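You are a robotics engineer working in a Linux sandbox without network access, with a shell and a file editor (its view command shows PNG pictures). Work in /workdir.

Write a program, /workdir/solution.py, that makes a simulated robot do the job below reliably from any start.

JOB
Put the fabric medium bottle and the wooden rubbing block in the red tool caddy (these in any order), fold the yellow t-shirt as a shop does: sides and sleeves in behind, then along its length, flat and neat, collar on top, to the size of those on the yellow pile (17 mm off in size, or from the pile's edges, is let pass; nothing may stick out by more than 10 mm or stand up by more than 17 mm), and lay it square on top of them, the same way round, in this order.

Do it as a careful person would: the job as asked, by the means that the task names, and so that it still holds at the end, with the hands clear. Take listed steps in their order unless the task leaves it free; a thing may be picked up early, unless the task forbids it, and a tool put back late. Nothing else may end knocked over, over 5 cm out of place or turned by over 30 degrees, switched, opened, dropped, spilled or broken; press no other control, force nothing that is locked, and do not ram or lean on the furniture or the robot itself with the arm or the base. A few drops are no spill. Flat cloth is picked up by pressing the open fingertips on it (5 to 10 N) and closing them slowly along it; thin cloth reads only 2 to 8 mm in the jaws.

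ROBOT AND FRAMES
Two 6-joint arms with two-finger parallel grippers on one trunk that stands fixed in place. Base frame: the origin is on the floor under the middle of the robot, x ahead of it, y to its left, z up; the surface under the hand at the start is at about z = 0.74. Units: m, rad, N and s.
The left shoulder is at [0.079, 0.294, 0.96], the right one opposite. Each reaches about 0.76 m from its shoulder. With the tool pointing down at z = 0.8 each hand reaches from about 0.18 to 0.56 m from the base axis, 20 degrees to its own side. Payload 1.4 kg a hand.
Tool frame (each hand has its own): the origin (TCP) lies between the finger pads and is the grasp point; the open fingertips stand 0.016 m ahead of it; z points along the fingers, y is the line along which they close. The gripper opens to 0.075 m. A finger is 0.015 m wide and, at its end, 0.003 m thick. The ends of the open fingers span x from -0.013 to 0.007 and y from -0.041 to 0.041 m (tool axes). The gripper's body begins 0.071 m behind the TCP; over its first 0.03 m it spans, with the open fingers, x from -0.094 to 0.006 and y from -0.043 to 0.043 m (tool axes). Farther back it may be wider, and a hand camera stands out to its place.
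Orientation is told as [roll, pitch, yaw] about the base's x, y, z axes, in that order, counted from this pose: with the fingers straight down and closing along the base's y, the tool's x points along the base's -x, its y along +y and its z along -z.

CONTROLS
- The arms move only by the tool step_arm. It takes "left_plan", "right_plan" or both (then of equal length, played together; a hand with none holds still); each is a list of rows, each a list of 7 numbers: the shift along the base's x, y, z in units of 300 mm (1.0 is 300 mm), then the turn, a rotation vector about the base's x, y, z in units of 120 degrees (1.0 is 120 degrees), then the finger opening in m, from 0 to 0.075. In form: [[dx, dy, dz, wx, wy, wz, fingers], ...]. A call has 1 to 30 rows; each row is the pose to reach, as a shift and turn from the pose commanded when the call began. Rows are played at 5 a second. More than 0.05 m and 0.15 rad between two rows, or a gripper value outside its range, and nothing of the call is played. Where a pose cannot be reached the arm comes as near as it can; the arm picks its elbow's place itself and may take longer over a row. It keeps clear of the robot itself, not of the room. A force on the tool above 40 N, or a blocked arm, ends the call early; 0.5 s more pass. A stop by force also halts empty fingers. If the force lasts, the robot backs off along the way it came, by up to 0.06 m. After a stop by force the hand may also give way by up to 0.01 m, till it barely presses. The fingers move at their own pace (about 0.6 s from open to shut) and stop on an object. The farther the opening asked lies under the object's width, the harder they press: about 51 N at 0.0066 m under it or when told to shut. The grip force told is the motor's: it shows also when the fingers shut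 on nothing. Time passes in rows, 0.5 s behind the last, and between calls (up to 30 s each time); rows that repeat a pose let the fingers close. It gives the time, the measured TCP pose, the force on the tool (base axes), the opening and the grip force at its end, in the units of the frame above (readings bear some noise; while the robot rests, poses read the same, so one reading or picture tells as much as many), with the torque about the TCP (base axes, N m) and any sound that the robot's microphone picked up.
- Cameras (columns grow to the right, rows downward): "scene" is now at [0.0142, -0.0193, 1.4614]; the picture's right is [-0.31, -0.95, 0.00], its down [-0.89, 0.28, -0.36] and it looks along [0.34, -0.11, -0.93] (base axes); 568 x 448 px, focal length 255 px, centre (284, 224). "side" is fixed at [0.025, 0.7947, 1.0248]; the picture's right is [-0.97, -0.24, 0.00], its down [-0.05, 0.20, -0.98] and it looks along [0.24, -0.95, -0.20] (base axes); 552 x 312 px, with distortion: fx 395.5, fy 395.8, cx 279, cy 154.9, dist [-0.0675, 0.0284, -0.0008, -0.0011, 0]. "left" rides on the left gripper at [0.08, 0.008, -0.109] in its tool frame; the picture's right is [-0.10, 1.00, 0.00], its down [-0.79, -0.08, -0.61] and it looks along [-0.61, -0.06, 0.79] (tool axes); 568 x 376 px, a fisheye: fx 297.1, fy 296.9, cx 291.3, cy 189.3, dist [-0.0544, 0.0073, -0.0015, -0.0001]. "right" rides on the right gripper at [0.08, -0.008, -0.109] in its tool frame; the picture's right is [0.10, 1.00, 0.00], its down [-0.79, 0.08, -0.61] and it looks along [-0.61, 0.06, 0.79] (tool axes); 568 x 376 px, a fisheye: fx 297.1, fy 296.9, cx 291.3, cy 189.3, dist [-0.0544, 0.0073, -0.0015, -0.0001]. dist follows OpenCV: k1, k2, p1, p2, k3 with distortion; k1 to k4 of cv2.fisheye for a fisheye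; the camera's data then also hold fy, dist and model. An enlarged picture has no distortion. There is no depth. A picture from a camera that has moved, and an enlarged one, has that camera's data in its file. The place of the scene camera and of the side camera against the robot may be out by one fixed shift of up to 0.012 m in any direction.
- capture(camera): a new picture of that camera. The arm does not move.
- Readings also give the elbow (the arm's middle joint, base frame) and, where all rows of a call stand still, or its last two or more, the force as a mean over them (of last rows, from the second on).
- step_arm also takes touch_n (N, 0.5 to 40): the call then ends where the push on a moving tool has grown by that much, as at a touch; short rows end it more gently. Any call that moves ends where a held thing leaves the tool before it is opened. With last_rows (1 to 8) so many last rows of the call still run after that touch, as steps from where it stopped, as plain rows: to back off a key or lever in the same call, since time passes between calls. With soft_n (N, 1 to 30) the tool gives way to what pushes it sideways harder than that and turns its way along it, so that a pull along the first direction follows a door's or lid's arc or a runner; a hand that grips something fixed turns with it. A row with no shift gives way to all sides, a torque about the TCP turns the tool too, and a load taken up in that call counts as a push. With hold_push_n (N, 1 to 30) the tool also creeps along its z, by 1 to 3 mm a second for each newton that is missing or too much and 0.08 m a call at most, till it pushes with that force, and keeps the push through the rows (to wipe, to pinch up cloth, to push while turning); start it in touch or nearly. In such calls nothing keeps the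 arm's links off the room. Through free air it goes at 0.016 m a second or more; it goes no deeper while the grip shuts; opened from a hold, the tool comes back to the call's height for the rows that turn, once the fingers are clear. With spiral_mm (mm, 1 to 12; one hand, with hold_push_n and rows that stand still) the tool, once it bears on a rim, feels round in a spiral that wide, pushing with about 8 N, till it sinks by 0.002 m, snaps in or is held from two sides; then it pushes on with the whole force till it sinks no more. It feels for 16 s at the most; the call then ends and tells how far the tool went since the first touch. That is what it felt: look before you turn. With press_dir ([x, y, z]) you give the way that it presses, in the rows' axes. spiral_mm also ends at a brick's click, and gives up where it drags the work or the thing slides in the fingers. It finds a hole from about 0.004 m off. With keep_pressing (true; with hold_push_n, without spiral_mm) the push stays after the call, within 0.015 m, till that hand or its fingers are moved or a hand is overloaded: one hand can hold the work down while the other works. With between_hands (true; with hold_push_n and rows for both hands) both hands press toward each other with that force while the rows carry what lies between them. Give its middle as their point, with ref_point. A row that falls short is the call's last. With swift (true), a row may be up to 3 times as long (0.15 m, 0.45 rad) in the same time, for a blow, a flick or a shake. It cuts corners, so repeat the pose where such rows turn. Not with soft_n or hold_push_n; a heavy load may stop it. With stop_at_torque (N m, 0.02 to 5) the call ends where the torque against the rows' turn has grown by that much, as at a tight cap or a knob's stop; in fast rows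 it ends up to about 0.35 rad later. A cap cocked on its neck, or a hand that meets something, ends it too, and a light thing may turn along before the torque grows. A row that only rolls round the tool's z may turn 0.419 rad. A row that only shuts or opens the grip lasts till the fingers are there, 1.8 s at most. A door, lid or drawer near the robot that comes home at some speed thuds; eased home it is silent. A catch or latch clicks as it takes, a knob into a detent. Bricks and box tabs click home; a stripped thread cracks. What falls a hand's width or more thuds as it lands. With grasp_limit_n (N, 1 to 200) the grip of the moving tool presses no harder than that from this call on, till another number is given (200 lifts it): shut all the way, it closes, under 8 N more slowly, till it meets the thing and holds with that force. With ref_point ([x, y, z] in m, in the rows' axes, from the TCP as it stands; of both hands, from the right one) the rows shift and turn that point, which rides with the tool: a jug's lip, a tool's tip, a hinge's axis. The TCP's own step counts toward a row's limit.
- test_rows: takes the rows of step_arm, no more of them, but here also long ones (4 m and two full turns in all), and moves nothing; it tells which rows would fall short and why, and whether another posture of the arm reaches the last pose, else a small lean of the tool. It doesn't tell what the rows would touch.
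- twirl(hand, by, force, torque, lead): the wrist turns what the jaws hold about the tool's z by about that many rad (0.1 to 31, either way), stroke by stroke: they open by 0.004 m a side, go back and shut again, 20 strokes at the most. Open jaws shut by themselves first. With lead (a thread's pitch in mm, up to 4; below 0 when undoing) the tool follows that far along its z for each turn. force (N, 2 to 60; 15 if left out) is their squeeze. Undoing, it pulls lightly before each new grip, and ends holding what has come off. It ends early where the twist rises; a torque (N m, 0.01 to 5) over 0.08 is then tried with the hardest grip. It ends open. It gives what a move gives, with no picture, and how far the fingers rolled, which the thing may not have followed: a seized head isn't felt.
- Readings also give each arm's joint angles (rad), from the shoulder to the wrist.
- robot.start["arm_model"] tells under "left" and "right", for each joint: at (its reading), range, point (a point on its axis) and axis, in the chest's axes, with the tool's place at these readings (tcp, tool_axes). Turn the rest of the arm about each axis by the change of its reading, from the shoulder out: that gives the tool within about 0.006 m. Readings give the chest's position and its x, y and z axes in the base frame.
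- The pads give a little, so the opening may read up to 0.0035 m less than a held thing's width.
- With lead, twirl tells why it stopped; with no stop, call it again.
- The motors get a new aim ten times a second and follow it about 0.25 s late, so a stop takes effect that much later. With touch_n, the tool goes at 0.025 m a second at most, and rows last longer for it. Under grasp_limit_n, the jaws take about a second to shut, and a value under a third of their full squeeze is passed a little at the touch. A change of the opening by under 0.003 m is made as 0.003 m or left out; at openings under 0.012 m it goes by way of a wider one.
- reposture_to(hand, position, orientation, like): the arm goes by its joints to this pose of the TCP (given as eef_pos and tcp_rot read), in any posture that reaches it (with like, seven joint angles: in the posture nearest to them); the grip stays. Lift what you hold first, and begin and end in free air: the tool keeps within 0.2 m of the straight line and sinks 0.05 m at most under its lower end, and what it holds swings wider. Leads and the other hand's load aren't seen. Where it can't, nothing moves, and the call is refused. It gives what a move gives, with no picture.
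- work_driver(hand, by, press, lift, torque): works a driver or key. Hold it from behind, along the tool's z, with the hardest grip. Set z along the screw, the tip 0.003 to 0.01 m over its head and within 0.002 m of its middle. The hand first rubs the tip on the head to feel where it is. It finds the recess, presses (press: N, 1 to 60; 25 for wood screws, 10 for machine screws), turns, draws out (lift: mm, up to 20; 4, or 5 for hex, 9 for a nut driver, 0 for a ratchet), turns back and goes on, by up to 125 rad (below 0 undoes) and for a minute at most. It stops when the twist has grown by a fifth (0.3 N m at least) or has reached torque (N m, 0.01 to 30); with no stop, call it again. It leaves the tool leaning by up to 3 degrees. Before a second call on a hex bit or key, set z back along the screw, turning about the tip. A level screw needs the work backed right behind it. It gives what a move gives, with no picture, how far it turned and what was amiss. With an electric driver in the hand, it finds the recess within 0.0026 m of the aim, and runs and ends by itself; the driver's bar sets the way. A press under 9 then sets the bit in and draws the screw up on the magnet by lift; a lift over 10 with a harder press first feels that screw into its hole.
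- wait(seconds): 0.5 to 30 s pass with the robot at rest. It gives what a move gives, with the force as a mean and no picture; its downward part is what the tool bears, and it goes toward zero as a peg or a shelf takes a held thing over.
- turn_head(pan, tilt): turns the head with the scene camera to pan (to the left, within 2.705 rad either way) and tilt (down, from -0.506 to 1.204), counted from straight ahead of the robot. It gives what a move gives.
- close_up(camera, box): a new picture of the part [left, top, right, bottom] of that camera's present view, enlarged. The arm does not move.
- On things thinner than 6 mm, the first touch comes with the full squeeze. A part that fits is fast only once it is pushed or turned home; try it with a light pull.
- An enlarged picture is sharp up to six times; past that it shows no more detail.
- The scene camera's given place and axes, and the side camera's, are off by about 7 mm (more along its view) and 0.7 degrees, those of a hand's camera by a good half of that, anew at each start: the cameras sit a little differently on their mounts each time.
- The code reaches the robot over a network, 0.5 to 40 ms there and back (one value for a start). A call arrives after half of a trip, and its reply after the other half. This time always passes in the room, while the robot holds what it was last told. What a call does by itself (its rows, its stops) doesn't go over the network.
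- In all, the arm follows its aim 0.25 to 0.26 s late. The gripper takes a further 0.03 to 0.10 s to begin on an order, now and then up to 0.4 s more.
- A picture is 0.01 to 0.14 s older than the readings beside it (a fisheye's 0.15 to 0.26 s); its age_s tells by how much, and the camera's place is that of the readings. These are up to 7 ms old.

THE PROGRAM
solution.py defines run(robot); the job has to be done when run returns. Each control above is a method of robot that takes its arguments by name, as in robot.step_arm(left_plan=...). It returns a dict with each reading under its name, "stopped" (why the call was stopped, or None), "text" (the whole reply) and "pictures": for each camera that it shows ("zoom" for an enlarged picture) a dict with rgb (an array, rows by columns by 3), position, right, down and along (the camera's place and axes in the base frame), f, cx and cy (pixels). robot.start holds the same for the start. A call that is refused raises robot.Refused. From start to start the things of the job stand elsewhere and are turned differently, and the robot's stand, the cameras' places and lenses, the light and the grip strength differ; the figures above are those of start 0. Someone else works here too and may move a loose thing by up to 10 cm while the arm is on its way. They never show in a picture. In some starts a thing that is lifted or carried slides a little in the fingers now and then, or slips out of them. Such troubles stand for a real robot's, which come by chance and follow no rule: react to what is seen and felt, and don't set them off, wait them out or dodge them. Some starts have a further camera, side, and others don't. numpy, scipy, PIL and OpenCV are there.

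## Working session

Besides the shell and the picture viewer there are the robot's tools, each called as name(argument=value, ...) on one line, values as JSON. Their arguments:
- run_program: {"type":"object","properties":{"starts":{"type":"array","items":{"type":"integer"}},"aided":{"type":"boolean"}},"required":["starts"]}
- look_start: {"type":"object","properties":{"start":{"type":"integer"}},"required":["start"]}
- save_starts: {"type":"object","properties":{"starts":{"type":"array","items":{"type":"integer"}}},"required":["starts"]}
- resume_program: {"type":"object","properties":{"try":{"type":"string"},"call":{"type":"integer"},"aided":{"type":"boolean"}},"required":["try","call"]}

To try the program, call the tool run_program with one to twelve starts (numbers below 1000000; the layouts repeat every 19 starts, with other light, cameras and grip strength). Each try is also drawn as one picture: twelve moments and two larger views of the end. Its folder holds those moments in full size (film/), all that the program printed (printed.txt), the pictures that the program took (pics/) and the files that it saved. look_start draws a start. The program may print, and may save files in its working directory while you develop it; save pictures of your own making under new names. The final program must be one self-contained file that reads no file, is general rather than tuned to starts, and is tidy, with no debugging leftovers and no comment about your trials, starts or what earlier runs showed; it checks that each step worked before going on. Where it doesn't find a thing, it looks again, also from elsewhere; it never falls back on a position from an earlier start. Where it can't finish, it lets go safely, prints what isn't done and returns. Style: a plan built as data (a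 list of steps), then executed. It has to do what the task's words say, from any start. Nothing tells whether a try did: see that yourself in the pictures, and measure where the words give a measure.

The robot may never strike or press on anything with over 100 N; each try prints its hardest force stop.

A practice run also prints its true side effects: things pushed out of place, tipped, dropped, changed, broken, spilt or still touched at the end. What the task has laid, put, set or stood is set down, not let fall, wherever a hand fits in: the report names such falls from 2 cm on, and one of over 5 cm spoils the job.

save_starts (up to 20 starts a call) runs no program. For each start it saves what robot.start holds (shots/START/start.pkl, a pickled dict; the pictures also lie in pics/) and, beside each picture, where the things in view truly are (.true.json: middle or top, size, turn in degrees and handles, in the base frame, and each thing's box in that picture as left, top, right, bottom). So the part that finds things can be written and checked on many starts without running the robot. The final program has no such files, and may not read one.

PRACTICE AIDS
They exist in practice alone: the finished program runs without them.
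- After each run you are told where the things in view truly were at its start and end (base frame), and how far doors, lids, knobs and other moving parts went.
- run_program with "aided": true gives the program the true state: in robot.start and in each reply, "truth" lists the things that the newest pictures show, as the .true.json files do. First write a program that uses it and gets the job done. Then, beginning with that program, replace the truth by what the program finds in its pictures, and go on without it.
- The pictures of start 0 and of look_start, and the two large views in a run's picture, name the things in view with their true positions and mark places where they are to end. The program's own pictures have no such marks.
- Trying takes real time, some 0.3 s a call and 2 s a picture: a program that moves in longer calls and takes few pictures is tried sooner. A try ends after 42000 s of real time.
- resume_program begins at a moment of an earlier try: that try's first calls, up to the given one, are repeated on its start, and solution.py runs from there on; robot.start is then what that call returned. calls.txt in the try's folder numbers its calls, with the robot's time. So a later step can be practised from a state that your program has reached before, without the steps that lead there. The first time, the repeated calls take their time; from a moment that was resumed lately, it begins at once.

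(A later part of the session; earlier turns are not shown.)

```bash
cd /workdir; cat src/e_job.py src/g_run.py
```

```text
# ---------------------------------------------------------------- the job

class Job:
    """The robot, and what is known of the table."""

    def __init__(self, robot):
        self.robot = robot
        self.arms = Arms(robot)
        self.overview = None
        self.scene_error = np.zeros(6)
        self.camera_shifts = {hand: [] for hand in HANDS}
        self.table_edge = None
        self.shirt = None
        self.marks = None
        self.packet_length = None
        self.packet_edges = None
        self.pile = None
        self.pile_top = None
        self.pile_home = None
        self.caddy = None
        self.things = {}

    def scene_view(self, picture):
        view = View(picture)
        return view.moved(self.scene_error, view.position)

    def look_round(self):
        self.overview = self.scene_view(self.robot.capture(camera="scene")["pictures"]["scene"])
        return self.overview

    def look(self, box):
        """An enlarged scene picture of a box on the table."""
        corners = [(x, y, z) for x in box[:2] for y in box[2:] for z in (TABLE_Z, TABLE_Z + 0.1)]
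        pixels = np.clip(self.overview.project(corners), 0, self.overview.light.shape[::-1]).astype(int)
        reply = self.robot.close_up(camera="scene", box=[*pixels.min(0).tolist(), *pixels.max(0).tolist()])
        return self.scene_view(reply["pictures"]["zoom"])

    def sight(self, hand, outline):
        """Learns where a hand truly is from how its camera sees a known outline. Returns its view if it does."""
        view, pose = View(self.robot.capture(camera=hand)["pictures"][hand]), self.arms.read(hand)
        axes, shifts = attitude(pose.lean), self.camera_shifts[hand]
        if pose.opening > 0.04 and self.arms.aim[hand].opening > 0.04 and pose.tip[2] > CLOTH_Z + 0.04:
            fingertips = pose.tip + [(0.01, side * (pose.opening / 2 + 0.0015), 0) for side in (1, -1)] @ axes.T
            shift = camera_shift(view, fingertips)
            shifts += [] if shift is None else [shift @ axes]
        view.position = view.position + axes @ np.median(shifts or [np.zeros(3)], 0)
        return self.arms.calibrate(hand, view, outline)

    def approach(self, goals):
        """Brings the hands in from above and from the left, which takes up the play in the joints alike each time."""
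        self.arms.move({hand: [goal.shifted(raised(0.028 * unit(heading(goal.tip - SHOULDERS[hand]) + 90), 0.02)), goal]
                        for hand, goal in goals.items()})

    def home_in(self, goals, outline):
        """Brings the hands to their goals, looks, and returns how far each trails its command."""
        self.approach(goals)
        for hand in goals:
            self.sight(hand, outline)
        return {hand: self.arms.measured(hand).tip - self.arms.aim[hand].tip for hand in goals}

    def avoid(self, name, points, top):
        box = box_round(points, 0.0)
        self.arms.obstacles[name] = ((box[0], box[2], 0.0), (box[1], box[3], top))

    def set_pile(self, frame, top):
        self.pile, self.pile_top = frame, top
        self.avoid("pile", frame.at(CORNERS * [FOLDED_LENGTH, FOLDED_WIDTH]), top)


def shirt_box(frame):
    return box_round(frame.place(SHIRT_OUTLINE), 0.03)


def see_print(job, near, z):
    """Looks for the print on top of the pile, first near a point, then all over the table. Also returns the view."""
    for _ in range(3):
        box = box_round(near, 0.19)
        view = job.look(box)
        for oval in find_prints(view, box, z):
            if not is_shirts_print(job, oval) and np.linalg.norm(oval.origin - near) < 0.12:
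                return oval, view
        ovals = find_prints(job.look(TABLE_AREA), TABLE_AREA, z)
        near = next((oval.at(-PRINT_ON_PILE) for oval in ovals if not is_shirts_print(job, oval)), near)
    raise Trouble("the pile is not in view")


def is_shirts_print(job, oval):
    return job.shirt and np.linalg.norm(job.shirt.local(oval.origin) - [PRINT_ON_SHIRT, PRINT_FROM_COLLAR], axis=1).min() < 0.08


def see_pile(job, near):
    """The frame of the top shirt of the pile: the origin in its middle, u toward the collar."""
    oval, view = see_print(job, near, PILE_Z)
    guess = oval.shifted(-PRINT_ON_PILE)
    return (fit_outline(view, guess, PILE_OUTLINE) or [guess])[0]


def survey(job):
    """Finds the shirt, the pile and the table's edge, and brings the cameras and the hands to agree."""
    arms = job.arms
    arms.park(rise=0.0)
    for pan, tilt in ((-0.15, 1.0), (-0.3, 1.1), (0.0, 0.9)):
        job.robot.turn_head(pan=pan, tilt=tilt)
        guess = guess_shirt(job.look_round())
        view = guess and job.look(shirt_box(guess))
        fit = guess and fit_outline(view, guess, SHIRT_OUTLINE, tilt=0.02)
        if fit:
            break
    else:
        raise Trouble("no flat t-shirt in view")
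    shirt, job.scene_error = fit
    outline = chart(view.moved(job.scene_error, view.position), shirt_box(shirt), CLOTH_Z)
    arms.move({"left": [Pose(raised(shirt.at((0.1, 0.15)), 0.88), (-30, 0, 0), 0.045)],
               "right": [Pose(raised(shirt.at((0.28, -0.13)), 0.88), (0, 20, 0), 0.045)]})
    for hand in HANDS:
        job.sight(hand, outline)
    common = np.mean([arms.offset(hand, arms.aim[hand]) for hand in HANDS], 0) @ LEVEL
    job.scene_error[:3] -= common
    job.shirt = Frame(shirt.origin - common[:2], shirt.angle)
    for hand in HANDS:
        arms.correct(hand, -common)
    arms.park(rise=0.0)

    view = job.look_round()
    green = view.patches(view.colour("table"), TABLE_AREA, [TABLE_Z], 0.01, cell=0.002)[0]
    job.table_edge = np.percentile(green[:, 0], 0.2)
    arms.obstacles["wall"] = ((-1, -2, 0), (2, green[:, 1].min() + 0.008, 2))
    others = [patch.mean(0) for patch in cloth_patches(view, TABLE_AREA, [PILE_Z], 0.02, cell=0.003)
              if np.linalg.norm(patch.mean(0) - job.shirt.at(SHIRT_MIDDLE)) > 0.2]
    job.pile_home = see_pile(job, (others or [job.shirt.origin])[0])
    job.set_pile(job.pile_home, PILE_Z)


# ---------------------------------------------------------------- the caddy

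@dataclass(frozen=True)
class Thing:
    """Something to be put away. `place` and `set_yaws` are in the caddy's frame."""
    name: str
    find: object
    size: tuple
    height: float
    grip_height: float
    opening: float
    place: tuple
    set_yaws: tuple


BOTTLE = Thing("bottle", find_bottle, (0.04, 0.04), 0.1, 0.046, 0.075, (-0.05, 0.008), (-10, -30, 10))
BLOCK = Thing("block", find_block, (0.07, 0.042), 0.034, 0.026, 0.064, (0.032, -0.003), (12, 24, 36))
CARRY_HEIGHT, CADDY_FLOOR = 0.072, 0.004
CADDY_VIEWPOINT = (-0.05, -0.15)


def in_caddy(job, frame):
    return job.caddy.outside(CADDY_SIZE, frame.origin) < -0.015


def look_for(job, thing):
    """Looks for a thing and the caddy, first where they are kept, then all over the table."""
    middle = job.shirt.at(SHIRT_MIDDLE)
    for box in ((job.table_edge - 0.01, middle[0] + 0.17, middle[1] + 0.08, middle[1] + 0.52),
                (job.table_edge - 0.01, middle[0] + 0.35, middle[1] - 0.3, middle[1] + 0.6)):
        view = job.look(box)
        job.caddy = find_caddy(view, box) or job.caddy
        job.things = {other: other.find(view, box) for other in (BOTTLE, BLOCK)}
        if job.things[thing] and job.caddy:
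            job.avoid("caddy", job.caddy.at(CORNERS * CADDY_SIZE), TABLE_Z + CADDY_HEIGHT)
            return job.things[thing]
    return None


def finger_room(job, thing, grip):
    """The least gap from the open fingers, set round `grip`, to the caddy's walls, the robot and the other thing."""
    fingers = grip.at([(0, side * (thing.opening / 2 + 0.003)) for side in (1, -1)])
    others = [frame.outside(other.size, fingers) for other, frame in job.things.items() if frame and other is not thing]
    return np.min([abs(job.caddy.outside(CADDY_SIZE, fingers)), fingers[:, 0] - PLATFORM[1][0] - 0.01, *others])


def roomiest(job, thing, grip):
    """The grip, shifted sideways so that a finger beside a neighbour goes down the middle of the gap."""
    play = (thing.opening - thing.size[1]) / 2
    return grip.shifted((0, max(np.linspace(-0.005, 0.005, 11), key=lambda aside: min(
        finger_room(job, thing, grip.shifted((0, aside))), play - abs(aside)))))


def hold_pose(thing, point, floor, lean):
    return Pose(raised(point, TABLE_Z + floor + thing.grip_height) + attitude(lean) @ TCP_TO_TIP, lean, thing.opening)


def grips(job, thing, frame):
    """The left hand's poses for taking a thing and for setting it in the caddy, with one pitch for both; or None."""
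    azimuth, floor = heading(frame.origin - SHOULDERS["left"][:2]), CADDY_FLOOR * in_caddy(job, frame)
    if thing is BOTTLE:
        yaws = sorted(0.7 * azimuth + np.array(sorted(range(-80, 81, 10), key=abs)),
                      key=lambda yaw: -min(finger_room(job, thing, Frame(frame.origin, yaw)), 0.025))
    else:
        yaws = [(frame.angle - azimuth + 70) % 180 + azimuth - 70]
    for roll, yaw, pitch, set_yaw in itertools.product((0, -10, 10, -20, 20), yaws, sorted(range(-36, 40, 2), key=abs), thing.set_yaws):
        poses = (hold_pose(thing, roomiest(job, thing, Frame(frame.origin, yaw)).origin, floor, (yaw, pitch, roll)),
                 hold_pose(thing, job.caddy.at(thing.place), CADDY_FLOOR, (job.caddy.angle + set_yaw, pitch, 0)))
        if all(job.arms.allows("left", pose.tip, pose.lean)[0] for pose in poses):
            return poses
    return None


def left_hand_view(job):
    return job.sight("left", job.shirt.place(SHIRT_OUTLINE))


def hover_over(job, thing, frame):
    """Brings the left hand over a thing, following it if it has been moved. Returns the grips for it, or None."""
    for _ in range(3):
        poses = grips(job, thing, frame)
        if poses is None:
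            break
        job.arms.move({"left": [replace(poses[0], tip=raised(poses[0].tip, max(TABLE_Z + thing.height + 0.03, 0.825)))]})
        view = left_hand_view(job)
        seen = thing.find(view, box_round(frame.origin, 0.15)) if view and not in_caddy(job, frame) else frame
        if seen is None or np.linalg.norm(seen.origin - frame.origin) < 0.025:
            return seen and grips(job, thing, seen)
        frame = seen
    return None


def holds(job, thing):
    return abs(job.arms.width("left") - thing.size[1]) < 0.011


def pick_up(job, thing, take):
    """Lowers the open fingers round a thing, a little to one side if a finger lands on something, and lifts it."""
    arms = job.arms
    arms.move({"left": [replace(take, tip=raised(take.tip, arms.aim["left"].tip[2]))]}, 0.03)
    for aside in (0.0, -0.004, 0.004, -0.008):
        above = take.shifted(raised(aside * unit(take.lean[0] + 90), thing.height - thing.grip_height + 0.034))
        arms.move({"left": [above]}, 0.03)
        for _ in range(2):
            arms.settle({"left": above}, keep=LEVEL)
        arms.lower(["left"], take.tip[2] + arms.aim["left"].tip[2] - arms.measured("left").tip[2], 12, near=0.006)
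        if arms.measured("left").tip[2] < take.tip[2] + 0.009:
            arms.grip(["left"], 0.0, grasp_limit_n=35)
            return holds(job, thing) and arms.move({"left": [take.shifted(CARRY_HEIGHT * UP).opened(0.0)]}, 0.03)
        arms.play([{"left": arms.aim["left"].shifted(0.02 * UP)}])
    return False


def set_in_caddy(job, thing, put):
    """Looks at the caddy from beside it, then lowers what the left hand holds onto its floor."""
    arms = job.arms
    above = put.shifted(CARRY_HEIGHT * UP).opened(0.0)
    if not arms.move({"left": [replace(above, tip=raised(job.caddy.at(CADDY_VIEWPOINT), above.tip[2]))]}, 0.03):
        return
    view = left_hand_view(job)
    seen = view and find_caddy(view, box_round(job.caddy.origin, 0.25))
    caddy = seen if seen and np.linalg.norm(seen.origin - job.caddy.origin) > 0.04 else job.caddy
    above = above.shifted(raised(caddy.at(thing.place) - job.caddy.at(thing.place), 0.0))
    if not arms.move({"left": [above.shifted(raised(-0.1 * caddy.axes[1], 0.0)), above]}, 0.03):
        return
    for _ in range(2):
        arms.settle({"left": above})
        arms.lower(["left"], arms.aim["left"].tip[2] - CARRY_HEIGHT - 0.012, 6)
        if arms.measured("left").tip[2] < put.tip[2] + 0.024 or not holds(job, thing):
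            return
        inward = caddy.at(np.multiply(thing.place, (0.6, 0))) - caddy.at(thing.place)
        arms.play([{"left": above}, {"left": (above := above.shifted(raised(inward, 0.0)))}], pace=0.03)


def set_down_and_clear(job, hand, thing):
    """Lowers whatever the hand still holds until it is borne, opens the fingers and parks the hand."""
    arms = job.arms
    lowest = TABLE_Z + thing.grip_height - 0.024
    if holds(job, thing) and arms.measured(hand).tip[2] > lowest + 0.036:
        arms.lower([hand], lowest, 6, near=0.036)
    arms.grip([hand], max(0.056, arms.aim[hand].opening), grasp_limit_n=200)
    arms.park([hand], rise=max(0.88 - arms.aim[hand].tip[2], 0.0))


def put_in_caddy(job, thing):
    """Sets a thing in the caddy. One that slips out of the fingers is picked up again, even if it fell in."""
    slipped = False
    for _ in range(7):
        frame = look_for(job, thing)
        if frame is None:
            continue
        if in_caddy(job, frame) and not slipped:
            job.avoid(thing.name, frame.at(CORNERS * 0.024), TABLE_Z + thing.height + CADDY_FLOOR)
            return
        poses, slipped = hover_over(job, thing, frame), False
        if poses and pick_up(job, thing, poses[0]):
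            set_in_caddy(job, thing, poses[1])
            slipped = not holds(job, thing)
        set_down_and_clear(job, "left", thing)
    raise Trouble(f"the {thing.name} is not in the caddy")

# ---------------------------------------------------------------- the plan

def let_go_safely(job):
    """Lowers whatever the hands hold until it is borne, opens them and takes them clear."""
    arms = job.arms
    shut = [hand for hand in HANDS if arms.aim[hand].opening == 0]
    if shut:
        arms.lower(shut, CLOTH_Z + 0.015, 8)
        arms.grip(shut, 0.06)
    arms.park()


PLAN = [
    ("look over the table", survey),
    ("put the bottle in the caddy", put_in_caddy, BOTTLE),
    ("put the block in the caddy", put_in_caddy, BLOCK),
    ("take the shirt by the hem", take_hem),
    ("take the shirt by the shoulder", take_shoulder),
    ("fold the sides and sleeves in behind", fold_sides),
    ("fold the shirt along its length", fold_length),
    ("slide the shirt outward", push_shirt_out),
    ("draw the pile within reach of both hands", fetch_pile),
    ("lay the shirt on the pile", lay_on_pile),
    ("slide the pile back to its place", return_pile),
]
TIDYING_UP = [("let go safely", let_go_safely), PLAN[-1]]


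def carry_out(job, steps):
    """Does steps in order until one fails. Returns the names of those that are not done."""
    for number, (name, action, *arguments) in enumerate(steps):
        try:
            action(job, *arguments)
        except Exception as trouble:
            print(f"Could not {name}: {trouble}.")
            return [step[0] for step in steps[number:]]
    return []


def run(robot):
    job = Job(robot)
    undone = carry_out(job, PLAN)
    if undone and not carry_out(job, TIDYING_UP):
        undone = undone[:-1]
    print(f"Not done: {'; '.join(undone)}." if undone else "Done.")
```

```bash
cd /workdir; sed -n 1,300p src/f_fold.py
```

```text
# ---------------------------------------------------------------- cloth

PINCH_OPENING, PINCH_PUSH = 0.045, 5
FOUR_PLIES, BOTH_PLIES, ONE_PLY = 0.003, 0.0023, 0.0013
RIDGE, HOVER = 0.018, 0.062
NEAREST_TIP = (0.218, -np.inf, -np.inf)
# The way of the opening fingers as (outward, up, opening).
RELEASE = [(0.008, 0.0, 0.024), (0.016, 0.03, 0.024)]


def touching_height(pose):
    """How high the fingertips' middle is when their lowest corner is on the cloth."""
    return CLOTH_Z + np.abs(np.sin(np.radians(pose.lean[1:]))) @ [0.01, pose.opening / 2]


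def pinch_pose(job, hand, point, yaw, pitch, **limits):
    pose = Pose(raised(point, CLOTH_Z + 0.005), np.array([yaw, pitch, 0]), PINCH_OPENING)
    return job.arms.posture(hand, pose, PINCH_CHANGES, **limits)


def press_on(job, poses, lags):
    """Sets the open fingertips on the cloth, level, and learns the arms' error in height from the touch."""
    arms = job.arms
    job.approach({hand: pose.shifted(0.04 * UP - lags[hand]) for hand, pose in poses.items()})
    arms.play([{hand: arms.levelled(hand, pose).shifted(0.01 * UP - lags[hand]) for hand, pose in poses.items()}], pace=0.02)
    if arms.touch_down(poses, PINCH_PUSH):
        for hand, pose in poses.items():
            arms.correct(hand, np.clip(touching_height(pose) - arms.measured(hand).tip[2], -0.02, 0.02) * UP)


def pinch(job, places, outline, least=BOTH_PLIES, along=np.zeros(3), skew=1.0, inward=np.zeros(2)):
    """Presses the open fingertips on the cloth and closes them along it.

    places gives each hand's (point, yaw, pitch); outline is cloth for the hands' cameras to go by.
    In the direction `along` both hands have to miss their points alike, to within `skew`.
    A hand that gets too little tries again, opened wider and shifted by `inward`.
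    """
    arms, misses = job.arms, {}
    poses = {hand: pinch_pose(job, hand, *place) or pinch_pose(job, hand, *place, slack=0.012)
             for hand, place in places.items()}
    if None in poses.values():
        raise Trouble("the shirt is out of reach")
    lags = job.home_in({hand: pose.shifted(HOVER * UP) for hand, pose in poses.items()}, outline)
    for attempt in range(4):
        for _ in range(4):
            press_on(job, poses, lags)
            for hand, pose in poses.items():
                if along.any():
                    job.sight(hand, outline)
                misses[hand] = LEVEL @ (arms.measured(hand).tip - pose.tip)
            print("misses", misses)  # DEV
            if all(np.linalg.norm(misses[hand]) < 0.007 for hand in poses) and np.ptp(np.dot(list(misses.values()), along)) < skew:
                break
            others = [misses[hand] @ along * along for hand in misses if hand not in poses]
            lags = {hand: lags[hand] + misses[hand] - sum(others) for hand in poses}
            arms.play([{hand: arms.aim[hand].shifted(0.03 * UP) for hand in poses}])
        else:
            press_on(job, poses, lags)
        arms.grip(poses, 0.0, hold_push_n=PINCH_PUSH, **DOWNWARD)
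        poses = {hand: pose.opened(pose.opening + 0.005).shifted(raised(inward, 0.0)) for hand, pose in poses.items()
                 if not (least if attempt < 2 else ONE_PLY) <= arms.width(hand) < 0.016}
        if not poses:
            return
        arms.play([{hand: arms.aim[hand].shifted(rise * UP).opened(pose.opening) for hand, pose in poses.items()}
                   for rise in (0.01, 0.04)])
    raise Trouble("the fingers get no hold on the shirt")


def carry_cloth(job, ways, pace):
    if not job.arms.move(ways, pace):
        raise Trouble("an arm was stopped while it carried the shirt")
    if min(map(job.arms.width, ways)) < 0.001:
        raise Trouble("the shirt slipped out of the fingers")


def let_go(job, hands, outward, way=RELEASE):
    """Opens the fingers so that they wipe the pinched ridge outward, and takes the hands away."""
    arms, outward = job.arms, raised(outward, 0.0)
    arms.move({hand: [Pose(np.maximum(arms.aim[hand].tip + out * outward + up * UP, NEAREST_TIP), arms.aim[hand].lean, opening)
                      for out, up, opening in way] for hand in hands}, pace=0.016)
    arms.park(hands, rise=0.06)


# ---------------------------------------------------------------- the sides

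# The strip tapers toward the hem, so that the hem half is hidden behind the collar half in the end.
HEM_POINT, SHOULDER_POINT, SIDE_POINT = np.array([(0.028, 0.078), (0.392, 0.095), (0.13, 0.135)])
HEM_END, COLLAR_END = SHIRT_OUTLINE[SHIRT_OUTLINE[:, 0] < 0.12], SHIRT_OUTLINE[SHIRT_OUTLINE[:, 0] > 0.24]
HEM_RANGE, STRIP_ANGLE, STRIP_Y = (0.26, 0.303), -2.8, -0.044
TAUT, RETRY_INWARD = 0.012, 0.006
# Each hand's way as (distance to the right of where it ends, height): up till the shirt hangs free, down to
# the right so that the right side lies face down, and back over it so that the left side goes under.
ZIGZAGS = {"left": [(-0.115, 0.35)] * 4 + [(-0.04, 0.311), (0.088, 0.231), (0.207, 0.138),
                                            (0.168, 0.138), (0.083, 0.045), (0.055, 0.024), (RIDGE, 0.012)],
           "right": [(-0.056, 0.355)] * 4 + [(0.029, 0.316), (0.162, 0.236), (0.26, 0.172),
                                             (0.221, 0.172), (0.1, 0.055), (0.06, 0.026), (RIDGE, 0.012)]}
# A hand in the air droops by this part of its reach beyond some distance.
DROOP, DROOP_FROM = 0.12, 0.66
# How each hand is rolled on its way back.
TRAILING = {"left": -30, "right": 0}


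def locate_shirt(job, guess, outline):
    for _ in range(2):
        view = job.look(shirt_box(guess))
        fit = fit_outline(view, guess, outline)
        if fit:
            return fit[0], chart(view, shirt_box(fit[0]), CLOTH_Z)
        guess = guess_shirt(job.look_round()) or guess
    raise Trouble("the shirt does not lie flat where it can be seen")


def hem_in_reach(job):
    """Whether the left hand can pinch the hem with its fingers square to the fold line, and with some reach to spare."""
    pose = pinch_pose(job, "left", job.shirt.at(HEM_POINT) + (0, -0.006), job.shirt.angle, 0)
    return pose is not None and abs(pose.lean[0] - job.shirt.angle) < 15


def shoulder_in_reach(job):
    pose = pinch_pose(job, "right", job.shirt.at(SHOULDER_POINT), job.shirt.angle, 25, slack=0.035)
    return pose is not None and pose.lean[1] < 34


def pinch_and_draw(job, point, part, in_reach, beyond=0.0):
    """Pinches the flat shirt with the left hand and draws it, away from its middle, till it is in reach."""
    arms = job.arms
    shirt, outline = locate_shirt(job, job.shirt, part)
    pinch(job, {"left": (shirt.at(point), shirt.angle, 0)}, outline, inward=RETRY_INWARD * shirt.axes[0])
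    way = normed(point - SHIRT_MIDDLE)
    for pull in np.arange(0, 0.16, 0.005):
        job.shirt = shirt.shifted(pull * way)
        if job.shirt.origin[0] < 0.212 or in_reach(job):
            break
    job.shirt = job.shirt.shifted(beyond * way)
    left = Pose(arms.measured("left").tip + raised(job.shirt.origin - shirt.origin, 0.008),
                np.array([*arms.aim["left"].lean[:2], -10]), 0.0)
    right = pinch_pose(job, "right", job.shirt.at(SHOULDER_POINT), shirt.angle, 25)
    carry_cloth(job, {"left": [arms.posture("left", left, other=right, margin=0.025) or left]}, 0.02)


def take_hem(job):
    """Pinches the left fold line at the hem, anew if a ply slips out. A shirt far to the right is first drawn by its side."""
    job.shirt, _ = locate_shirt(job, job.shirt, SHIRT_OUTLINE)
    if not hem_in_reach(job):
        pinch_and_draw(job, SIDE_POINT, SHIRT_OUTLINE, hem_in_reach, beyond=0.015)
        let_go(job, ["left"], job.shirt.axes[1])
    pinch_and_draw(job, HEM_POINT, HEM_END, shoulder_in_reach)
    if job.arms.width("left") < BOTH_PLIES:
        let_go(job, ["left"], job.shirt.axes[1])
        pinch_and_draw(job, HEM_POINT, HEM_END, shoulder_in_reach)


def take_shoulder(job):
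    job.shirt, outline = locate_shirt(job, job.shirt, COLLAR_END)
    pinch(job, {"right": (job.shirt.at(SHOULDER_POINT), job.shirt.angle, 25)}, outline, inward=-RETRY_INWARD * job.shirt.axes[0])


def fold_sides(job):
    """Lifts the shirt by the held line and lays it down in a zigzag, which puts both sides in behind."""
    arms = job.arms
    crease = Frame(np.array([np.clip(job.table_edge + 0.02, *HEM_RANGE), STRIP_Y]), STRIP_ANGLE)
    held = {hand: arms.measured(hand) for hand in HANDS}
    line = held["right"].tip - held["left"].tip
    span, start = np.linalg.norm(line) + TAUT, crease.shifted((HEM_POINT[0] - TAUT / 2, 0))
    shortenings = span - np.sqrt(span ** 2 - np.square(np.subtract(*ZIGZAGS.values())).sum(1))
    ways = {}
    for hand, places in (("left", shortenings), ("right", np.full_like(shortenings, span))):
        lean = np.array([arms.aim[hand].lean[0] + crease.angle - heading(line), arms.aim[hand].lean[1], 0])
        droop = DROOP * max(start.origin[0] + places[0] - DROOP_FROM, 0.0)
        ways[hand] = [replace(arms.aim[hand], tip=held[hand].tip + 0.04 * UP)]
        ways[hand] += [Pose(raised(start.at((u, -aside)), CLOTH_Z + height + droop * (height > 0.1)), lean, 0.0)
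                       for u, (aside, height) in zip(places, ZIGZAGS[hand])]
        ways[hand][-3:] = [replace(pose, lean=lean + (0, 0, TRAILING[hand])) for pose in ways[hand][-3:]]
    carry_cloth(job, {hand: way[:5] for hand, way in ways.items()}, pace=0.025)
    carry_cloth(job, {hand: way[5:8] for hand, way in ways.items()}, pace=0.025)
    carry_cloth(job, {hand: way[8:] for hand, way in ways.items()}, pace=0.025)
    across = raised(crease.axes[1], 0.0)
    arms.settle({hand: way[-1] for hand, way in ways.items()}, keep=np.outer(across, across))
    let_go(job, HANDS, crease.axes[1])
    job.shirt = crease.shifted((SHIRT_LENGTH, -FOLDED_WIDTH / 2))
    job.hook("strip")  # DEV


# ---------------------------------------------------------------- the partly folded shirt

# From here on the shirt's frame has its origin on the middle line, level with the collar's tips.
STRIP_THICKNESS, PACKET_THICKNESS = 0.011, 0.026


def see_folded(job, length, z):
    """A view of the partly folded shirt, and the points that it covers at height z."""
    middle = job.shirt.shifted((-length / 2, 0))
    for box in (box_round(middle.at(CORNERS * [length, FOLDED_WIDTH]), 0.06), TABLE_AREA):
        view = job.look(box)
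        patches = cloth_patches(view, box, [z], length / 10)
        if patches:
            return view, min(patches, key=lambda patch: np.linalg.norm(patch.mean(0) - middle.origin))
    raise Trouble("the shirt is not in view")


def folded_edges(view, points, thickness):
    """The edges in space of the partly folded shirt: its rim half way up, its print on top."""
    inside, outline = cKDTree(points[::7]), []
    for part, inner in ((0.4, False), (1.0, True)):
        edges = chart(view, box_round(points, 0.02), CLOTH_Z + part * thickness)
        cover = inside.query_ball_point(edges[:, :2], 0.01, return_length=True)
        outline.append(edges[(cover > 0) & ((cover > 36) == inner)])
    return np.vstack(outline)


def frame_through(marks, points):
    """The frame in which two points lie at two marks, the first of them exactly."""
    return Frame(points[0], heading(points[0] - points[1]) - heading(marks[0] - marks[1])).shifted(-marks[0])


def find_marks(job, view, points, floor, thickness):
    """The middles of the collar and of the print of the partly folded shirt."""
    oval = next(find_prints(view, box_round(points, 0.0), floor + thickness), None)
    if oval is None:
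        raise Trouble("the shirt does not lie face up")
    neck = find_neck(view, Frame(oval.origin, job.shirt.angle).shifted(-PRINT_FROM_COLLAR), floor + 0.008)
    guess = oval.shifted(-PRINT_FROM_COLLAR) if neck is None else frame_through([np.zeros(2), PRINT_FROM_COLLAR], [neck, oval.origin])
    return np.array([find_collar(view, guess, floor + 0.003), oval.origin])


def side_line(frame, points, side):
    """A frame along the left (1) or right (-1) edge of the shirt with its sides folded in."""
    u, v = frame.local(points).T
    stations = np.arange(0.05 - SHIRT_LENGTH, -0.055, 0.01)
    edge = [side * np.max(side * v[abs(u - station) < 0.002], initial=-1.0) for station in stations]
    slope, offset = np.polyfit(stations, edge, 1)
    return Frame(frame.at((0, offset)), frame.angle + np.degrees(np.arctan(slope)))


def measure_strip(job):
    """Sets the frame of the shirt with its sides folded in, and the places of its marks. Returns its width and edges."""
    view, points = see_folded(job, SHIRT_LENGTH, CLOTH_Z + 0.4 * STRIP_THICKNESS)
    marks = find_marks(job, view, points, CLOTH_Z, STRIP_THICKNESS)
    job.shirt = Frame(marks[0], job.shirt.angle)
    for _ in range(2):
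        left, right = (side_line(job.shirt, points, side) for side in (1, -1))
        job.shirt = Frame((left.origin + right.origin) / 2, (left.angle + right.angle) / 2)
    job.marks = job.shirt.local(marks)
    middle = (-SHIRT_LENGTH / 2, 0)
    return np.linalg.norm(left.at(middle) - right.at(middle)), folded_edges(view, points, STRIP_THICKNESS)


def measure_packet(job):
    """Sets the frame, the length and the edges of the folded shirt."""
    view, points = see_folded(job, FOLDED_LENGTH, CLOTH_Z + 0.4 * PACKET_THICKNESS)
    job.shirt = frame_through(job.marks, find_marks(job, view, points, CLOTH_Z, PACKET_THICKNESS))
    u, v = job.shirt.local(points).T
    job.packet_length = -np.mean([u[abs(v - side * PINCH_ASIDE) < 0.008].min(initial=0.0) for side in (1, -1)])
    job.packet_edges = folded_edges(view, points, PACKET_THICKNESS)


# ---------------------------------------------------------------- the length

# How far the last fold lies from the collar's tips, and each pinch from the middle line. The left hand gathers
# its ridge short of its aim, so the line of the pinches slants.
FOLD_FROM_COLLAR, PINCH_ASIDE, FOLD_SLANT = 0.222, 0.06, 0.006
# How the hands are held across the shirt, as (yaw, pitch) at two distances from the robot: leaning apart, side by side.
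CROSS_RANGE, CROSS_LEANS = (0.3, 0.5), {"left": [(-98, 38), (-88, 44)], "right": [(78, 36), (78, 36)]}
# The way of the held fold as (distance from its farthest or nearest place, height): up and on, which draws the hem
# after it, then back over the hem half. It stays low, so that the sides and sleeves stay in.
RISING = [(-0.03, 0.07), (0.0, 0.11)]
TUCKING = [(0.085, 0.11), (0.042, 0.066), (0.014, 0.032), (0.0, 0.018)]
NEAREST_FOLD, FOLD_TRAVEL, FOLD_ADVANCE = 0.262, 0.275, (0.03, 0.08)


def held_pose(hand, point, z, tilt=0):
    """A pose of a hand that holds the shirt across; a tilt swings its fingertips toward the collar."""
    yaw, pitch = (np.interp(point[0], CROSS_RANGE, angles) for angles in zip(*CROSS_LEANS[hand]))
    return Pose(raised(point, z), np.array([yaw, pitch, SIDES[hand] * tilt]), 0.0)


def pressing_lean(job, hand, point):
    """The (yaw, pitch) for pressing on the shirt at a point, with room left in the wrist to level the fingertips."""
    pose = held_pose(hand, point, CLOTH_Z + 0.005)
    return (job.arms.posture(hand, pose, PINCH_CHANGES[:500], rolls=(-4, 4), slack=0.012) or pose).lean[:2]


def pinch_across(job, u, outline, least, skew, slant=0.0):
    """Pinches the folded shirt near both its sides. Returns where in its frame each hand holds it."""
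    points = {hand: job.shirt.at((u + side * slant, side * PINCH_ASIDE)) for hand, side in SIDES.items()}
    pinch(job, {hand: (point, *pressing_lean(job, hand, point)) for hand, point in points.items()},
          outline, least, raised(job.shirt.axes[0], 0.0), skew)
    return {hand: job.shirt.local(job.arms.measured(hand).tip) for hand in HANDS}


def fold_length(job):
    """Lifts the middle of the shirt and lays the collar half over the hem half, whose end is left curled under."""
    width, outline = measure_strip(job)
    print("width", width, job.shirt, job.marks)  # DEV
    held = pinch_across(job, -FOLD_FROM_COLLAR, outline, FOUR_PLIES, skew=0.0015, slant=FOLD_SLANT)
    print("held", held)  # DEV
    fold = job.shirt.shifted((-FOLD_FROM_COLLAR, 0))
    nearest = max(NEAREST_FOLD, job.table_edge + 0.02) - fold.origin[0]
    farthest = np.clip(nearest + FOLD_TRAVEL, *FOLD_ADVANCE)
```

```bash
cd /workdir; sed -n 300,610p src/f_fold.py
```

```text
    farthest = np.clip(nearest + FOLD_TRAVEL, *FOLD_ADVANCE)
    way = [(0.0, 0.03)] + [(farthest + u, height) for u, height in RISING] + [(nearest + u, height) for u, height in TUCKING]
    carry_cloth(job, {hand: [held_pose(hand, fold.at((u, held[hand][1] + 0.002 * side)), CLOTH_Z + height) for u, height in way]
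                      for hand, side in SIDES.items()}, 0.03)
    job.hook("top")  # DEV
    job.shirt = job.shirt.shifted((nearest - RIDGE, 0))
    let_go(job, HANDS, -fold.axes[0])
    job.hook("folded")  # DEV


# ---------------------------------------------------------------- sliding

PILE_SPOTS, PILE_PRESS = [(0, 0), (-0.03, 0.015), (-0.05, 0.03)], 12
PACKET_SPOT, PACKET_PRESS = np.array([0.074, 0.05]), 5
WORKING_ANGLE, WORKING_GAP, WORKING_RANGE = 2.0, 0.02, (-0.15, -0.098)
# How far from its place a thing that has been slid may lie: along it, across it and in degrees.
PILE_SLACK, PACKET_SLACK = np.array([(0.014, 0.014, 6), (0.015, 0.03, 11)])


def misplacement(frame, goal, slack=PILE_SLACK):
    """How many times the slack a frame lies from its goal."""
    return np.max(np.abs([*goal.local(frame.origin), frame.angle - goal.angle]) / slack)


def press_along(job, rows, force):
    """From just over the first row ({hand: pose}), presses on what lies there and slides it through the others."""
    arms = job.arms
    if arms.touch_down(rows[0], force):
        offsets = {hand: arms.measured(hand).tip - start.tip for hand, start in rows[0].items()}
        twists = {hand: arms.aim[hand].lean - start.lean for hand, start in rows[0].items()}
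        for row in rows[1:] + rows[-1:] * 2:
            misses = {hand: LEVEL @ (end.tip + offsets[hand] - arms.measured(hand).tip) for hand, end in row.items()}
            if max(map(np.linalg.norm, misses.values())) > 0.004:
                arms.play([{hand: Pose(arms.aim[hand].tip + misses[hand], end.lean + twists[hand], end.opening)
                            for hand, end in row.items()}], pace=0.02, hold_push_n=force, **DOWNWARD)
    eased = {hand: replace(arms.aim[hand], tip=raised(arms.measured(hand).tip, arms.aim[hand].tip[2])) for hand in rows[0]}
    arms.play([eased, {hand: pose.shifted(0.04 * UP) for hand, pose in eased.items()}], pace=0.015)


def slide(job, rows, force):
    """Sets the fingertips on what lies at the first row, slides it through the others and takes the hands away."""
    arms = job.arms
    arms.move({hand: [start.shifted(0.08 * UP), start.shifted(0.035 * UP)] for hand, start in rows[0].items()})
    arms.play([{hand: arms.levelled(hand, start).shifted(0.015 * UP) for hand, start in rows[0].items()}])
    press_along(job, rows, force)
    arms.park(list(rows[0]))


def working_place(job):
    """Where the pile is put for the shirt to be laid on it: within reach of both hands, a hand's room from the caddy."""
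    y = np.clip(job.arms.obstacles["caddy"][0][1] - FOLDED_WIDTH / 2 - 0.11, *WORKING_RANGE)
    return Frame(np.array([max(0.357, job.table_edge + 0.06), y]), WORKING_ANGLE)


def behind_fold(job):
    """The place for the pile in line with the folded shirt."""
    return job.shirt.shifted((-job.packet_length - WORKING_GAP - FOLDED_LENGTH / 2, 0))


def packet_rows(job, goal):
    """Both hands' poses on the folded shirt as its fold goes to a frame. They lean all along as they have to there."""
    fold = job.shirt.shifted((-job.packet_length, 0))
    leans = {hand: np.append(pressing_lean(job, hand, goal.at(PACKET_SPOT * (1, side))), 0) for hand, side in SIDES.items()}
    rows = []
    for part in np.linspace(0, 1, 2 + int(np.linalg.norm(goal.origin - fold.origin) / 0.045)):
        frame, spot = fold.towards(goal, part), PACKET_SPOT + (0, 0.002 * (part > 0))
        rows.append(job.arms.leaning({hand: Pose(raised(frame.at(spot * (1, side)), CLOTH_Z + 0.008), leans[hand], 0.02)
                                      for hand, side in SIDES.items()}))
    return rows


def push_shirt_out(job):
    """Slides the folded shirt outward with both hands, to make room for the pile between it and the robot."""
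    place = working_place(job)
    goal = place.shifted((FOLDED_LENGTH / 2 + WORKING_GAP, 0))
    measure_packet(job)
    for tolerance in (1.0, 1.5, 2.5):
        slide(job, packet_rows(job, goal), PACKET_PRESS)
        job.shirt = goal.shifted((job.packet_length, 0))
        measure_packet(job)
        job.hook("pushed")  # DEV
        if misplacement(behind_fold(job), place, PACKET_SLACK) < tolerance:
            return
    raise Trouble("the shirt does not slide")


def pile_rows(job, frames):
    """The right hand's poses on one spot of the pile as it goes through some frames, with the fingertips side by side."""
    for spot, yaw, pitch in itertools.product(PILE_SPOTS, (0, -10, 10, -20, 20), sorted(range(-20, 42, 4), key=abs)):
        poses = [Pose(raised(frame.at(spot), PILE_Z + 0.003), np.array([frame.angle + yaw, pitch, 0]), 0.075) for frame in frames]
        if all(job.arms.allows("right", pose.tip, pose.lean)[0] for pose in poses):
            return [{"right": pose} for pose in poses]
    raise Trouble("the pile is out of reach")


def fetch_pile(job):
    """Slides the pile in line with the shirt, behind its fold."""
    job.pile_home = see_pile(job, job.pile.origin)
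    job.set_pile(job.pile_home, PILE_Z)
    goal = behind_fold(job)
    for tolerance in (1.0, 1.0, 2.2):
        beside = [goal.shifted((0, -0.22))] if goal.local(job.pile.origin)[1] < -0.25 else []
        slide(job, pile_rows(job, [job.pile, *beside, goal]), PILE_PRESS)
        job.set_pile(see_pile(job, goal.origin), PILE_Z)
        if misplacement(job.pile, goal) < tolerance:
            return
    raise Trouble("the pile does not come within reach of both hands")


# ---------------------------------------------------------------- onto the pile

# How far from the fold it is pinched, and how far the fold ends up behind the hands.
FOLD_PINCH, FOLD_OVERRUN = 0.026, 0.03
# The way of the held fold as (distance short of its end, height over the pile, tilt of the hands): first so high that
# the shirt's ends climb the pile's edge, then down. It goes higher still if they take the pile along.
CLIMBING = [(0.19, 0.078, 15), (0.145, 0.078, 15), (0.1, 0.075, 15), (0.055, 0.058, 5)]
LANDING = [(0.022, 0.035, 0), (0.0, 0.016, 0)]
MORE_LIFT, MOST_LIFT, MOST_STEER = 0.025, 0.05, 6.0
# The way of the opening fingers that lays the pinched fold over, as (outward, up, opening).
SMOOTHING = [(0.012, 0.0, 0.03), (0.02, 0.01, 0.03), (0.034, 0.004, 0.03), (0.042, -0.004, 0.03), (0.042, 0.03, 0.03)]


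def pile_view(job):
    return job.look(box_round(job.pile.origin, 0.19))


def near_end(job, view):
    """The edges of the pile's near end and print, which stay in view while the shirt is drawn on, in the pile's frame."""
    edges = chart(view, box_round(job.pile.origin, 0.16), PILE_Z - 0.007)
    outline = np.column_stack([job.pile.local(edges), edges[:, 2], edges[:, 3:] @ job.pile.axes.T])
    return outline[(outline[:, 0] < -0.06) & (abs(outline[:, 1]) < 0.11)]


def follow_pile(job, pile_end):
    """Looks whether the pile's near end is where it was. If it is not, notes where the pile is and returns True."""
    view = pile_view(job)
    gaps, _ = cKDTree(near_end(job, view)[:, :2]).query(pile_end[abs(pile_end[:, 3]) > 0.7, :2])
    fit = np.mean(gaps < 0.004) < 0.35 and fit_outline(view, job.pile, pile_end, least=60)
    print("LAY still", np.mean(gaps < 0.004), len(gaps), fit)  # DEV
    if fit:
        job.set_pile(fit[0], PILE_Z)
    return bool(fit)


def fold_row(job, held, pile, short, height, tilt=0, steer=0.0):
    """The poses in which the hands hold the fold over a pile."""
    fold = Frame(pile.at((FOLD_OVERRUN - job.packet_length / 2 + short, 0)), pile.angle + steer)
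    middle = (held["left"][0] + held["right"][0]) / 2
    return {hand: held_pose(hand, fold.at(held[hand] + (-middle, 0.002 * side)), PILE_Z + height, tilt) for hand, side in SIDES.items()}


def carry_fold(job, *rows):
    carry_cloth(job, {hand: [row[hand] for row in rows] for hand in HANDS}, 0.02)


def climb_pile(job, held, pile_end):
    """Draws the held shirt up the pile's edge. A pile that comes along is slid back under the hands."""
    place, lift = job.pile, 0.0
    carry_fold(job, *({hand: held_pose(hand, job.shirt.at(held[hand]), z, tilt) for hand in HANDS}
                      for z, tilt in ((CLOTH_Z + 0.035, 0), (PILE_Z + CLIMBING[0][1], 15))))
    for short, height, tilt in CLIMBING:
        for _ in range(3):
            carry_fold(job, fold_row(job, held, job.pile, short, height + lift, tilt))
            job.hook("climb")  # DEV
            if not follow_pile(job, pile_end):
                break
            lift = min(lift + MORE_LIFT, MOST_LIFT)
            if misplacement(job.pile, place) > 0.8:
                rows = [fold_row(job, held, pile, min(short, 0.13), 0.02) for pile in (job.pile, place)]
                carry_fold(job, rows[0])
                press_along(job, rows, PILE_PRESS / 2)
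                job.set_pile(place, PILE_Z)
                carry_fold(job, fold_row(job, held, place, short + 0.04, height + lift, tilt))
                follow_pile(job, pile_end)


def collar_miss(job, short):
    """How far from its place over the pile the collar of the held shirt is, along the pile and to its left."""
    goal = job.pile.shifted(job.marks[0] + (job.packet_length / 2 + short, 0))
    collar = find_neck(pile_view(job), goal.shifted((0.012, 0)), PILE_Z + 0.012)
    print("LAY", job.pile, collar is not None and goal.local(collar))  # DEV
    return np.zeros(2) if collar is None else goal.local(collar)


def lay_on_pile(job):
    """Takes the folded shirt by its fold and draws it up onto the pile, which pulls both its halves straight."""
    length, pile_end = job.packet_length, near_end(job, pile_view(job))
    held = pinch_across(job, FOLD_PINCH - length, np.vstack([job.packet_edges, job.pile.place(PILE_OUTLINE)]), BOTH_PLIES, skew=0.004)
    print("held", held)  # DEV
    climb_pile(job, held, pile_end)
    steer = 0.0
    for (last, _, _), (short, height, tilt) in zip([CLIMBING[-1], *LANDING], LANDING):
        beyond, aside = collar_miss(job, last)
        steer = np.clip(steer - 0.8 * np.degrees(aside / length), -MOST_STEER, MOST_STEER)
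        print("LAY steer", steer)  # DEV
        carry_fold(job, fold_row(job, held, job.pile, short or np.clip(-beyond / 2, -0.005, 0.01), height, tilt, steer))
        job.hook("over")  # DEV
    let_go(job, HANDS, -job.pile.axes[0], SMOOTHING)
    job.set_pile(job.pile, PILE_Z + PACKET_THICKNESS)
    job.hook("done")  # DEV


# ---------------------------------------------------------------- the pile's way back

# The fingertips push the pile's left foot, just over the table, in strokes that are short enough to keep that height.
PUSH_DOWN, PUSH_HEIGHT, PUSH_ASIDE = 4, 0.002, FOLDED_WIDTH / 2 + 0.016
FIRST_STROKE, LONGEST_STROKE = 0.12, 0.21
# How they are set down beside it, as (gap, pitch), the best first.
PUSH_STARTS = [(0.034, -8), (0.034, -4), (0.026, -4), (0.034, 0), (0.024, 0), (0.03, 6), (0.018, 4), (0.018, 8)]
LESS_YAW = np.outer(np.arange(0, -32, -2), (1, 0, 0))
# The sharpest turn that a pushed pile follows, in degrees a metre, and how far off its middle it is pushed for that.
SHARPEST_TURN, TURN_LEVER = 140, 0.024


def push_pose(job, pile, along=0.0, pitch=-8):
    """The right hand at the left foot of a pile, as square to it as the wrist turns; None if it is out of reach."""
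    pose = Pose(raised(pile.at((along, PUSH_ASIDE)), TABLE_Z + 0.01), np.array([90 + pile.angle, pitch, 0]), 0.075)
    return job.arms.posture("right", pose, LESS_YAW, slack=0.016)


def rim_room(job, pose):
    """The gap between the sloping backs of the fingers and the caddy's rim."""
    backs = Frame(pose.tip[:2], pose.lean[0]).at([(0.055 - 0.0014 * pose.lean[1], side * 0.05) for side in (1, -1)])
    return job.caddy.outside(CADDY_SIZE, backs).min()


def steering(pile, goal):
    """The length and the turn (degrees a metre) of the first of the gentlest strokes that take the pile to goal.

    A pushed pile goes square to the two fingertips, so it is steered like a cart.
    """
    aside, distance = pile.local(goal.origin) * (1, -1)
    count = int(np.ceil(distance / LONGEST_STROKE))
    length, slack = distance / count, np.array([0.012, 8.0])
    effects = length * np.column_stack([np.radians((np.arange(count, 0, -1) - 0.5) * length), np.ones(count)]) / slack
    turns = np.linalg.solve(effects @ effects.T + np.eye(count) / SHARPEST_TURN ** 2, effects @ ([aside, goal.angle - pile.angle] / slack))
    return length, np.clip(turns[0], -SHARPEST_TURN, SHARPEST_TURN)


def stroke(job, length, turn, farther):
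    """The right hand's poses for one push, from a place beside the pile that is as clear of the caddy as may be."""
    pile, lever = job.pile, 0.005 - TURN_LEVER * turn / SHARPEST_TURN
    starts = [(pose, along) for along, (gap, pitch) in itertools.product(np.linspace(lever, -0.04, 3), PUSH_STARTS)
              if (pose := push_pose(job, pile.shifted((0, gap + farther)), along, pitch))]
    if not starts:
        raise Trouble("the hand does not get beside the pile")
    start, along = max(starts, key=lambda found: min(rim_room(job, found[0]), 0.0))
    poses, count = [start], int(np.ceil(length / 0.02))
    while len(poses) < count + 2 and (pose := push_pose(job, pile, along, start.lean[1])):
        poses.append(pose)
        pile = Frame(pile.origin + length / count * unit(pose.lean[0] + 180), pose.lean[0] - 90 + turn * length / count)
    return poses


def feel_for_table(job, pose):
    """Sets the right fingertips down at a pose, level. Returns the height at which they meet something."""
    arms = job.arms
    arms.move({"right": [pose.shifted(0.11 * UP)]})
    arms.settle({"right": pose}, keep=LEVEL)
    arms.play([{"right": replace(arms.levelled("right", pose), tip=raised(arms.aim["right"].tip, TABLE_Z + 0.02))}], pace=0.015)
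    arms.touch_down(["right"], PUSH_DOWN)
    return arms.measured("right").tip[2]


def push_pile(job, length, turn):
    """Makes one stroke. Fingers that land on something are set down anew, a little farther off or nearer."""
    arms = job.arms
    for farther in (0.0, 0.012, -0.008):
        poses = stroke(job, length, turn, farther)
        floor = feel_for_table(job, poses[0])
        if floor < TABLE_Z + 0.015:
            z, roll = min(floor, TABLE_Z + 0.007) + PUSH_HEIGHT, arms.aim["right"].lean * (0, 0, 1)
            if arms.play([{"right": Pose(raised(pose.tip, z), pose.lean + roll, pose.opening)} for pose in poses], pace=0.022):
                arms.settle({"right": poses[-1]}, keep=LEVEL)
            job.pile = Frame(arms.measured("right").tip[:2], arms.aim["right"].lean[0] - 90).shifted((0, -PUSH_ASIDE))
            arms.play([{"right": arms.aim["right"].shifted(raised(0.025 * job.pile.axes[1], 0.012))}])
            break
    arms.park(["right"], rise=0.1)


def is_home(pile, home):
    return np.linalg.norm(pile.origin - home.origin) < 0.045 and abs(pile.angle - home.angle) < 25


def return_pile(job):
    """Slides the pile back to its place, and checks that by the print of the shirt that lies on top."""
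    home, job.shirt = job.pile_home, None
    if home is None or is_home(job.pile, home):
        return
    job.arms.obstacles.pop("pile", None)
    marker, _ = see_print(job, job.pile.origin, job.pile_top)
    slip, twist = marker.local(job.pile.origin), job.pile.angle - marker.angle
    last = push_pose(job, home)
    goal = Frame(home.origin, last.lean[0] - 90) if last else home
    for longest in [FIRST_STROKE] + [LONGEST_STROKE] * 5:
        if job.pile.local(home.origin)[1] > -0.022:
            break
        length, turn = steering(job.pile, goal)
        print("PILE stroke", length, turn)  # DEV
        push_pile(job, min(length, longest), turn)
        print("PILE pushed", job.pile)  # DEV
        marker, _ = see_print(job, job.pile.origin, job.pile_top)
        job.pile = Frame(marker.at(slip), marker.angle + twist)
        print("PILE", job.pile, home)  # DEV
        job.hook("home")  # DEV
    if not is_home(job.pile, home):
        raise Trouble("the pile is not back in its place")
```

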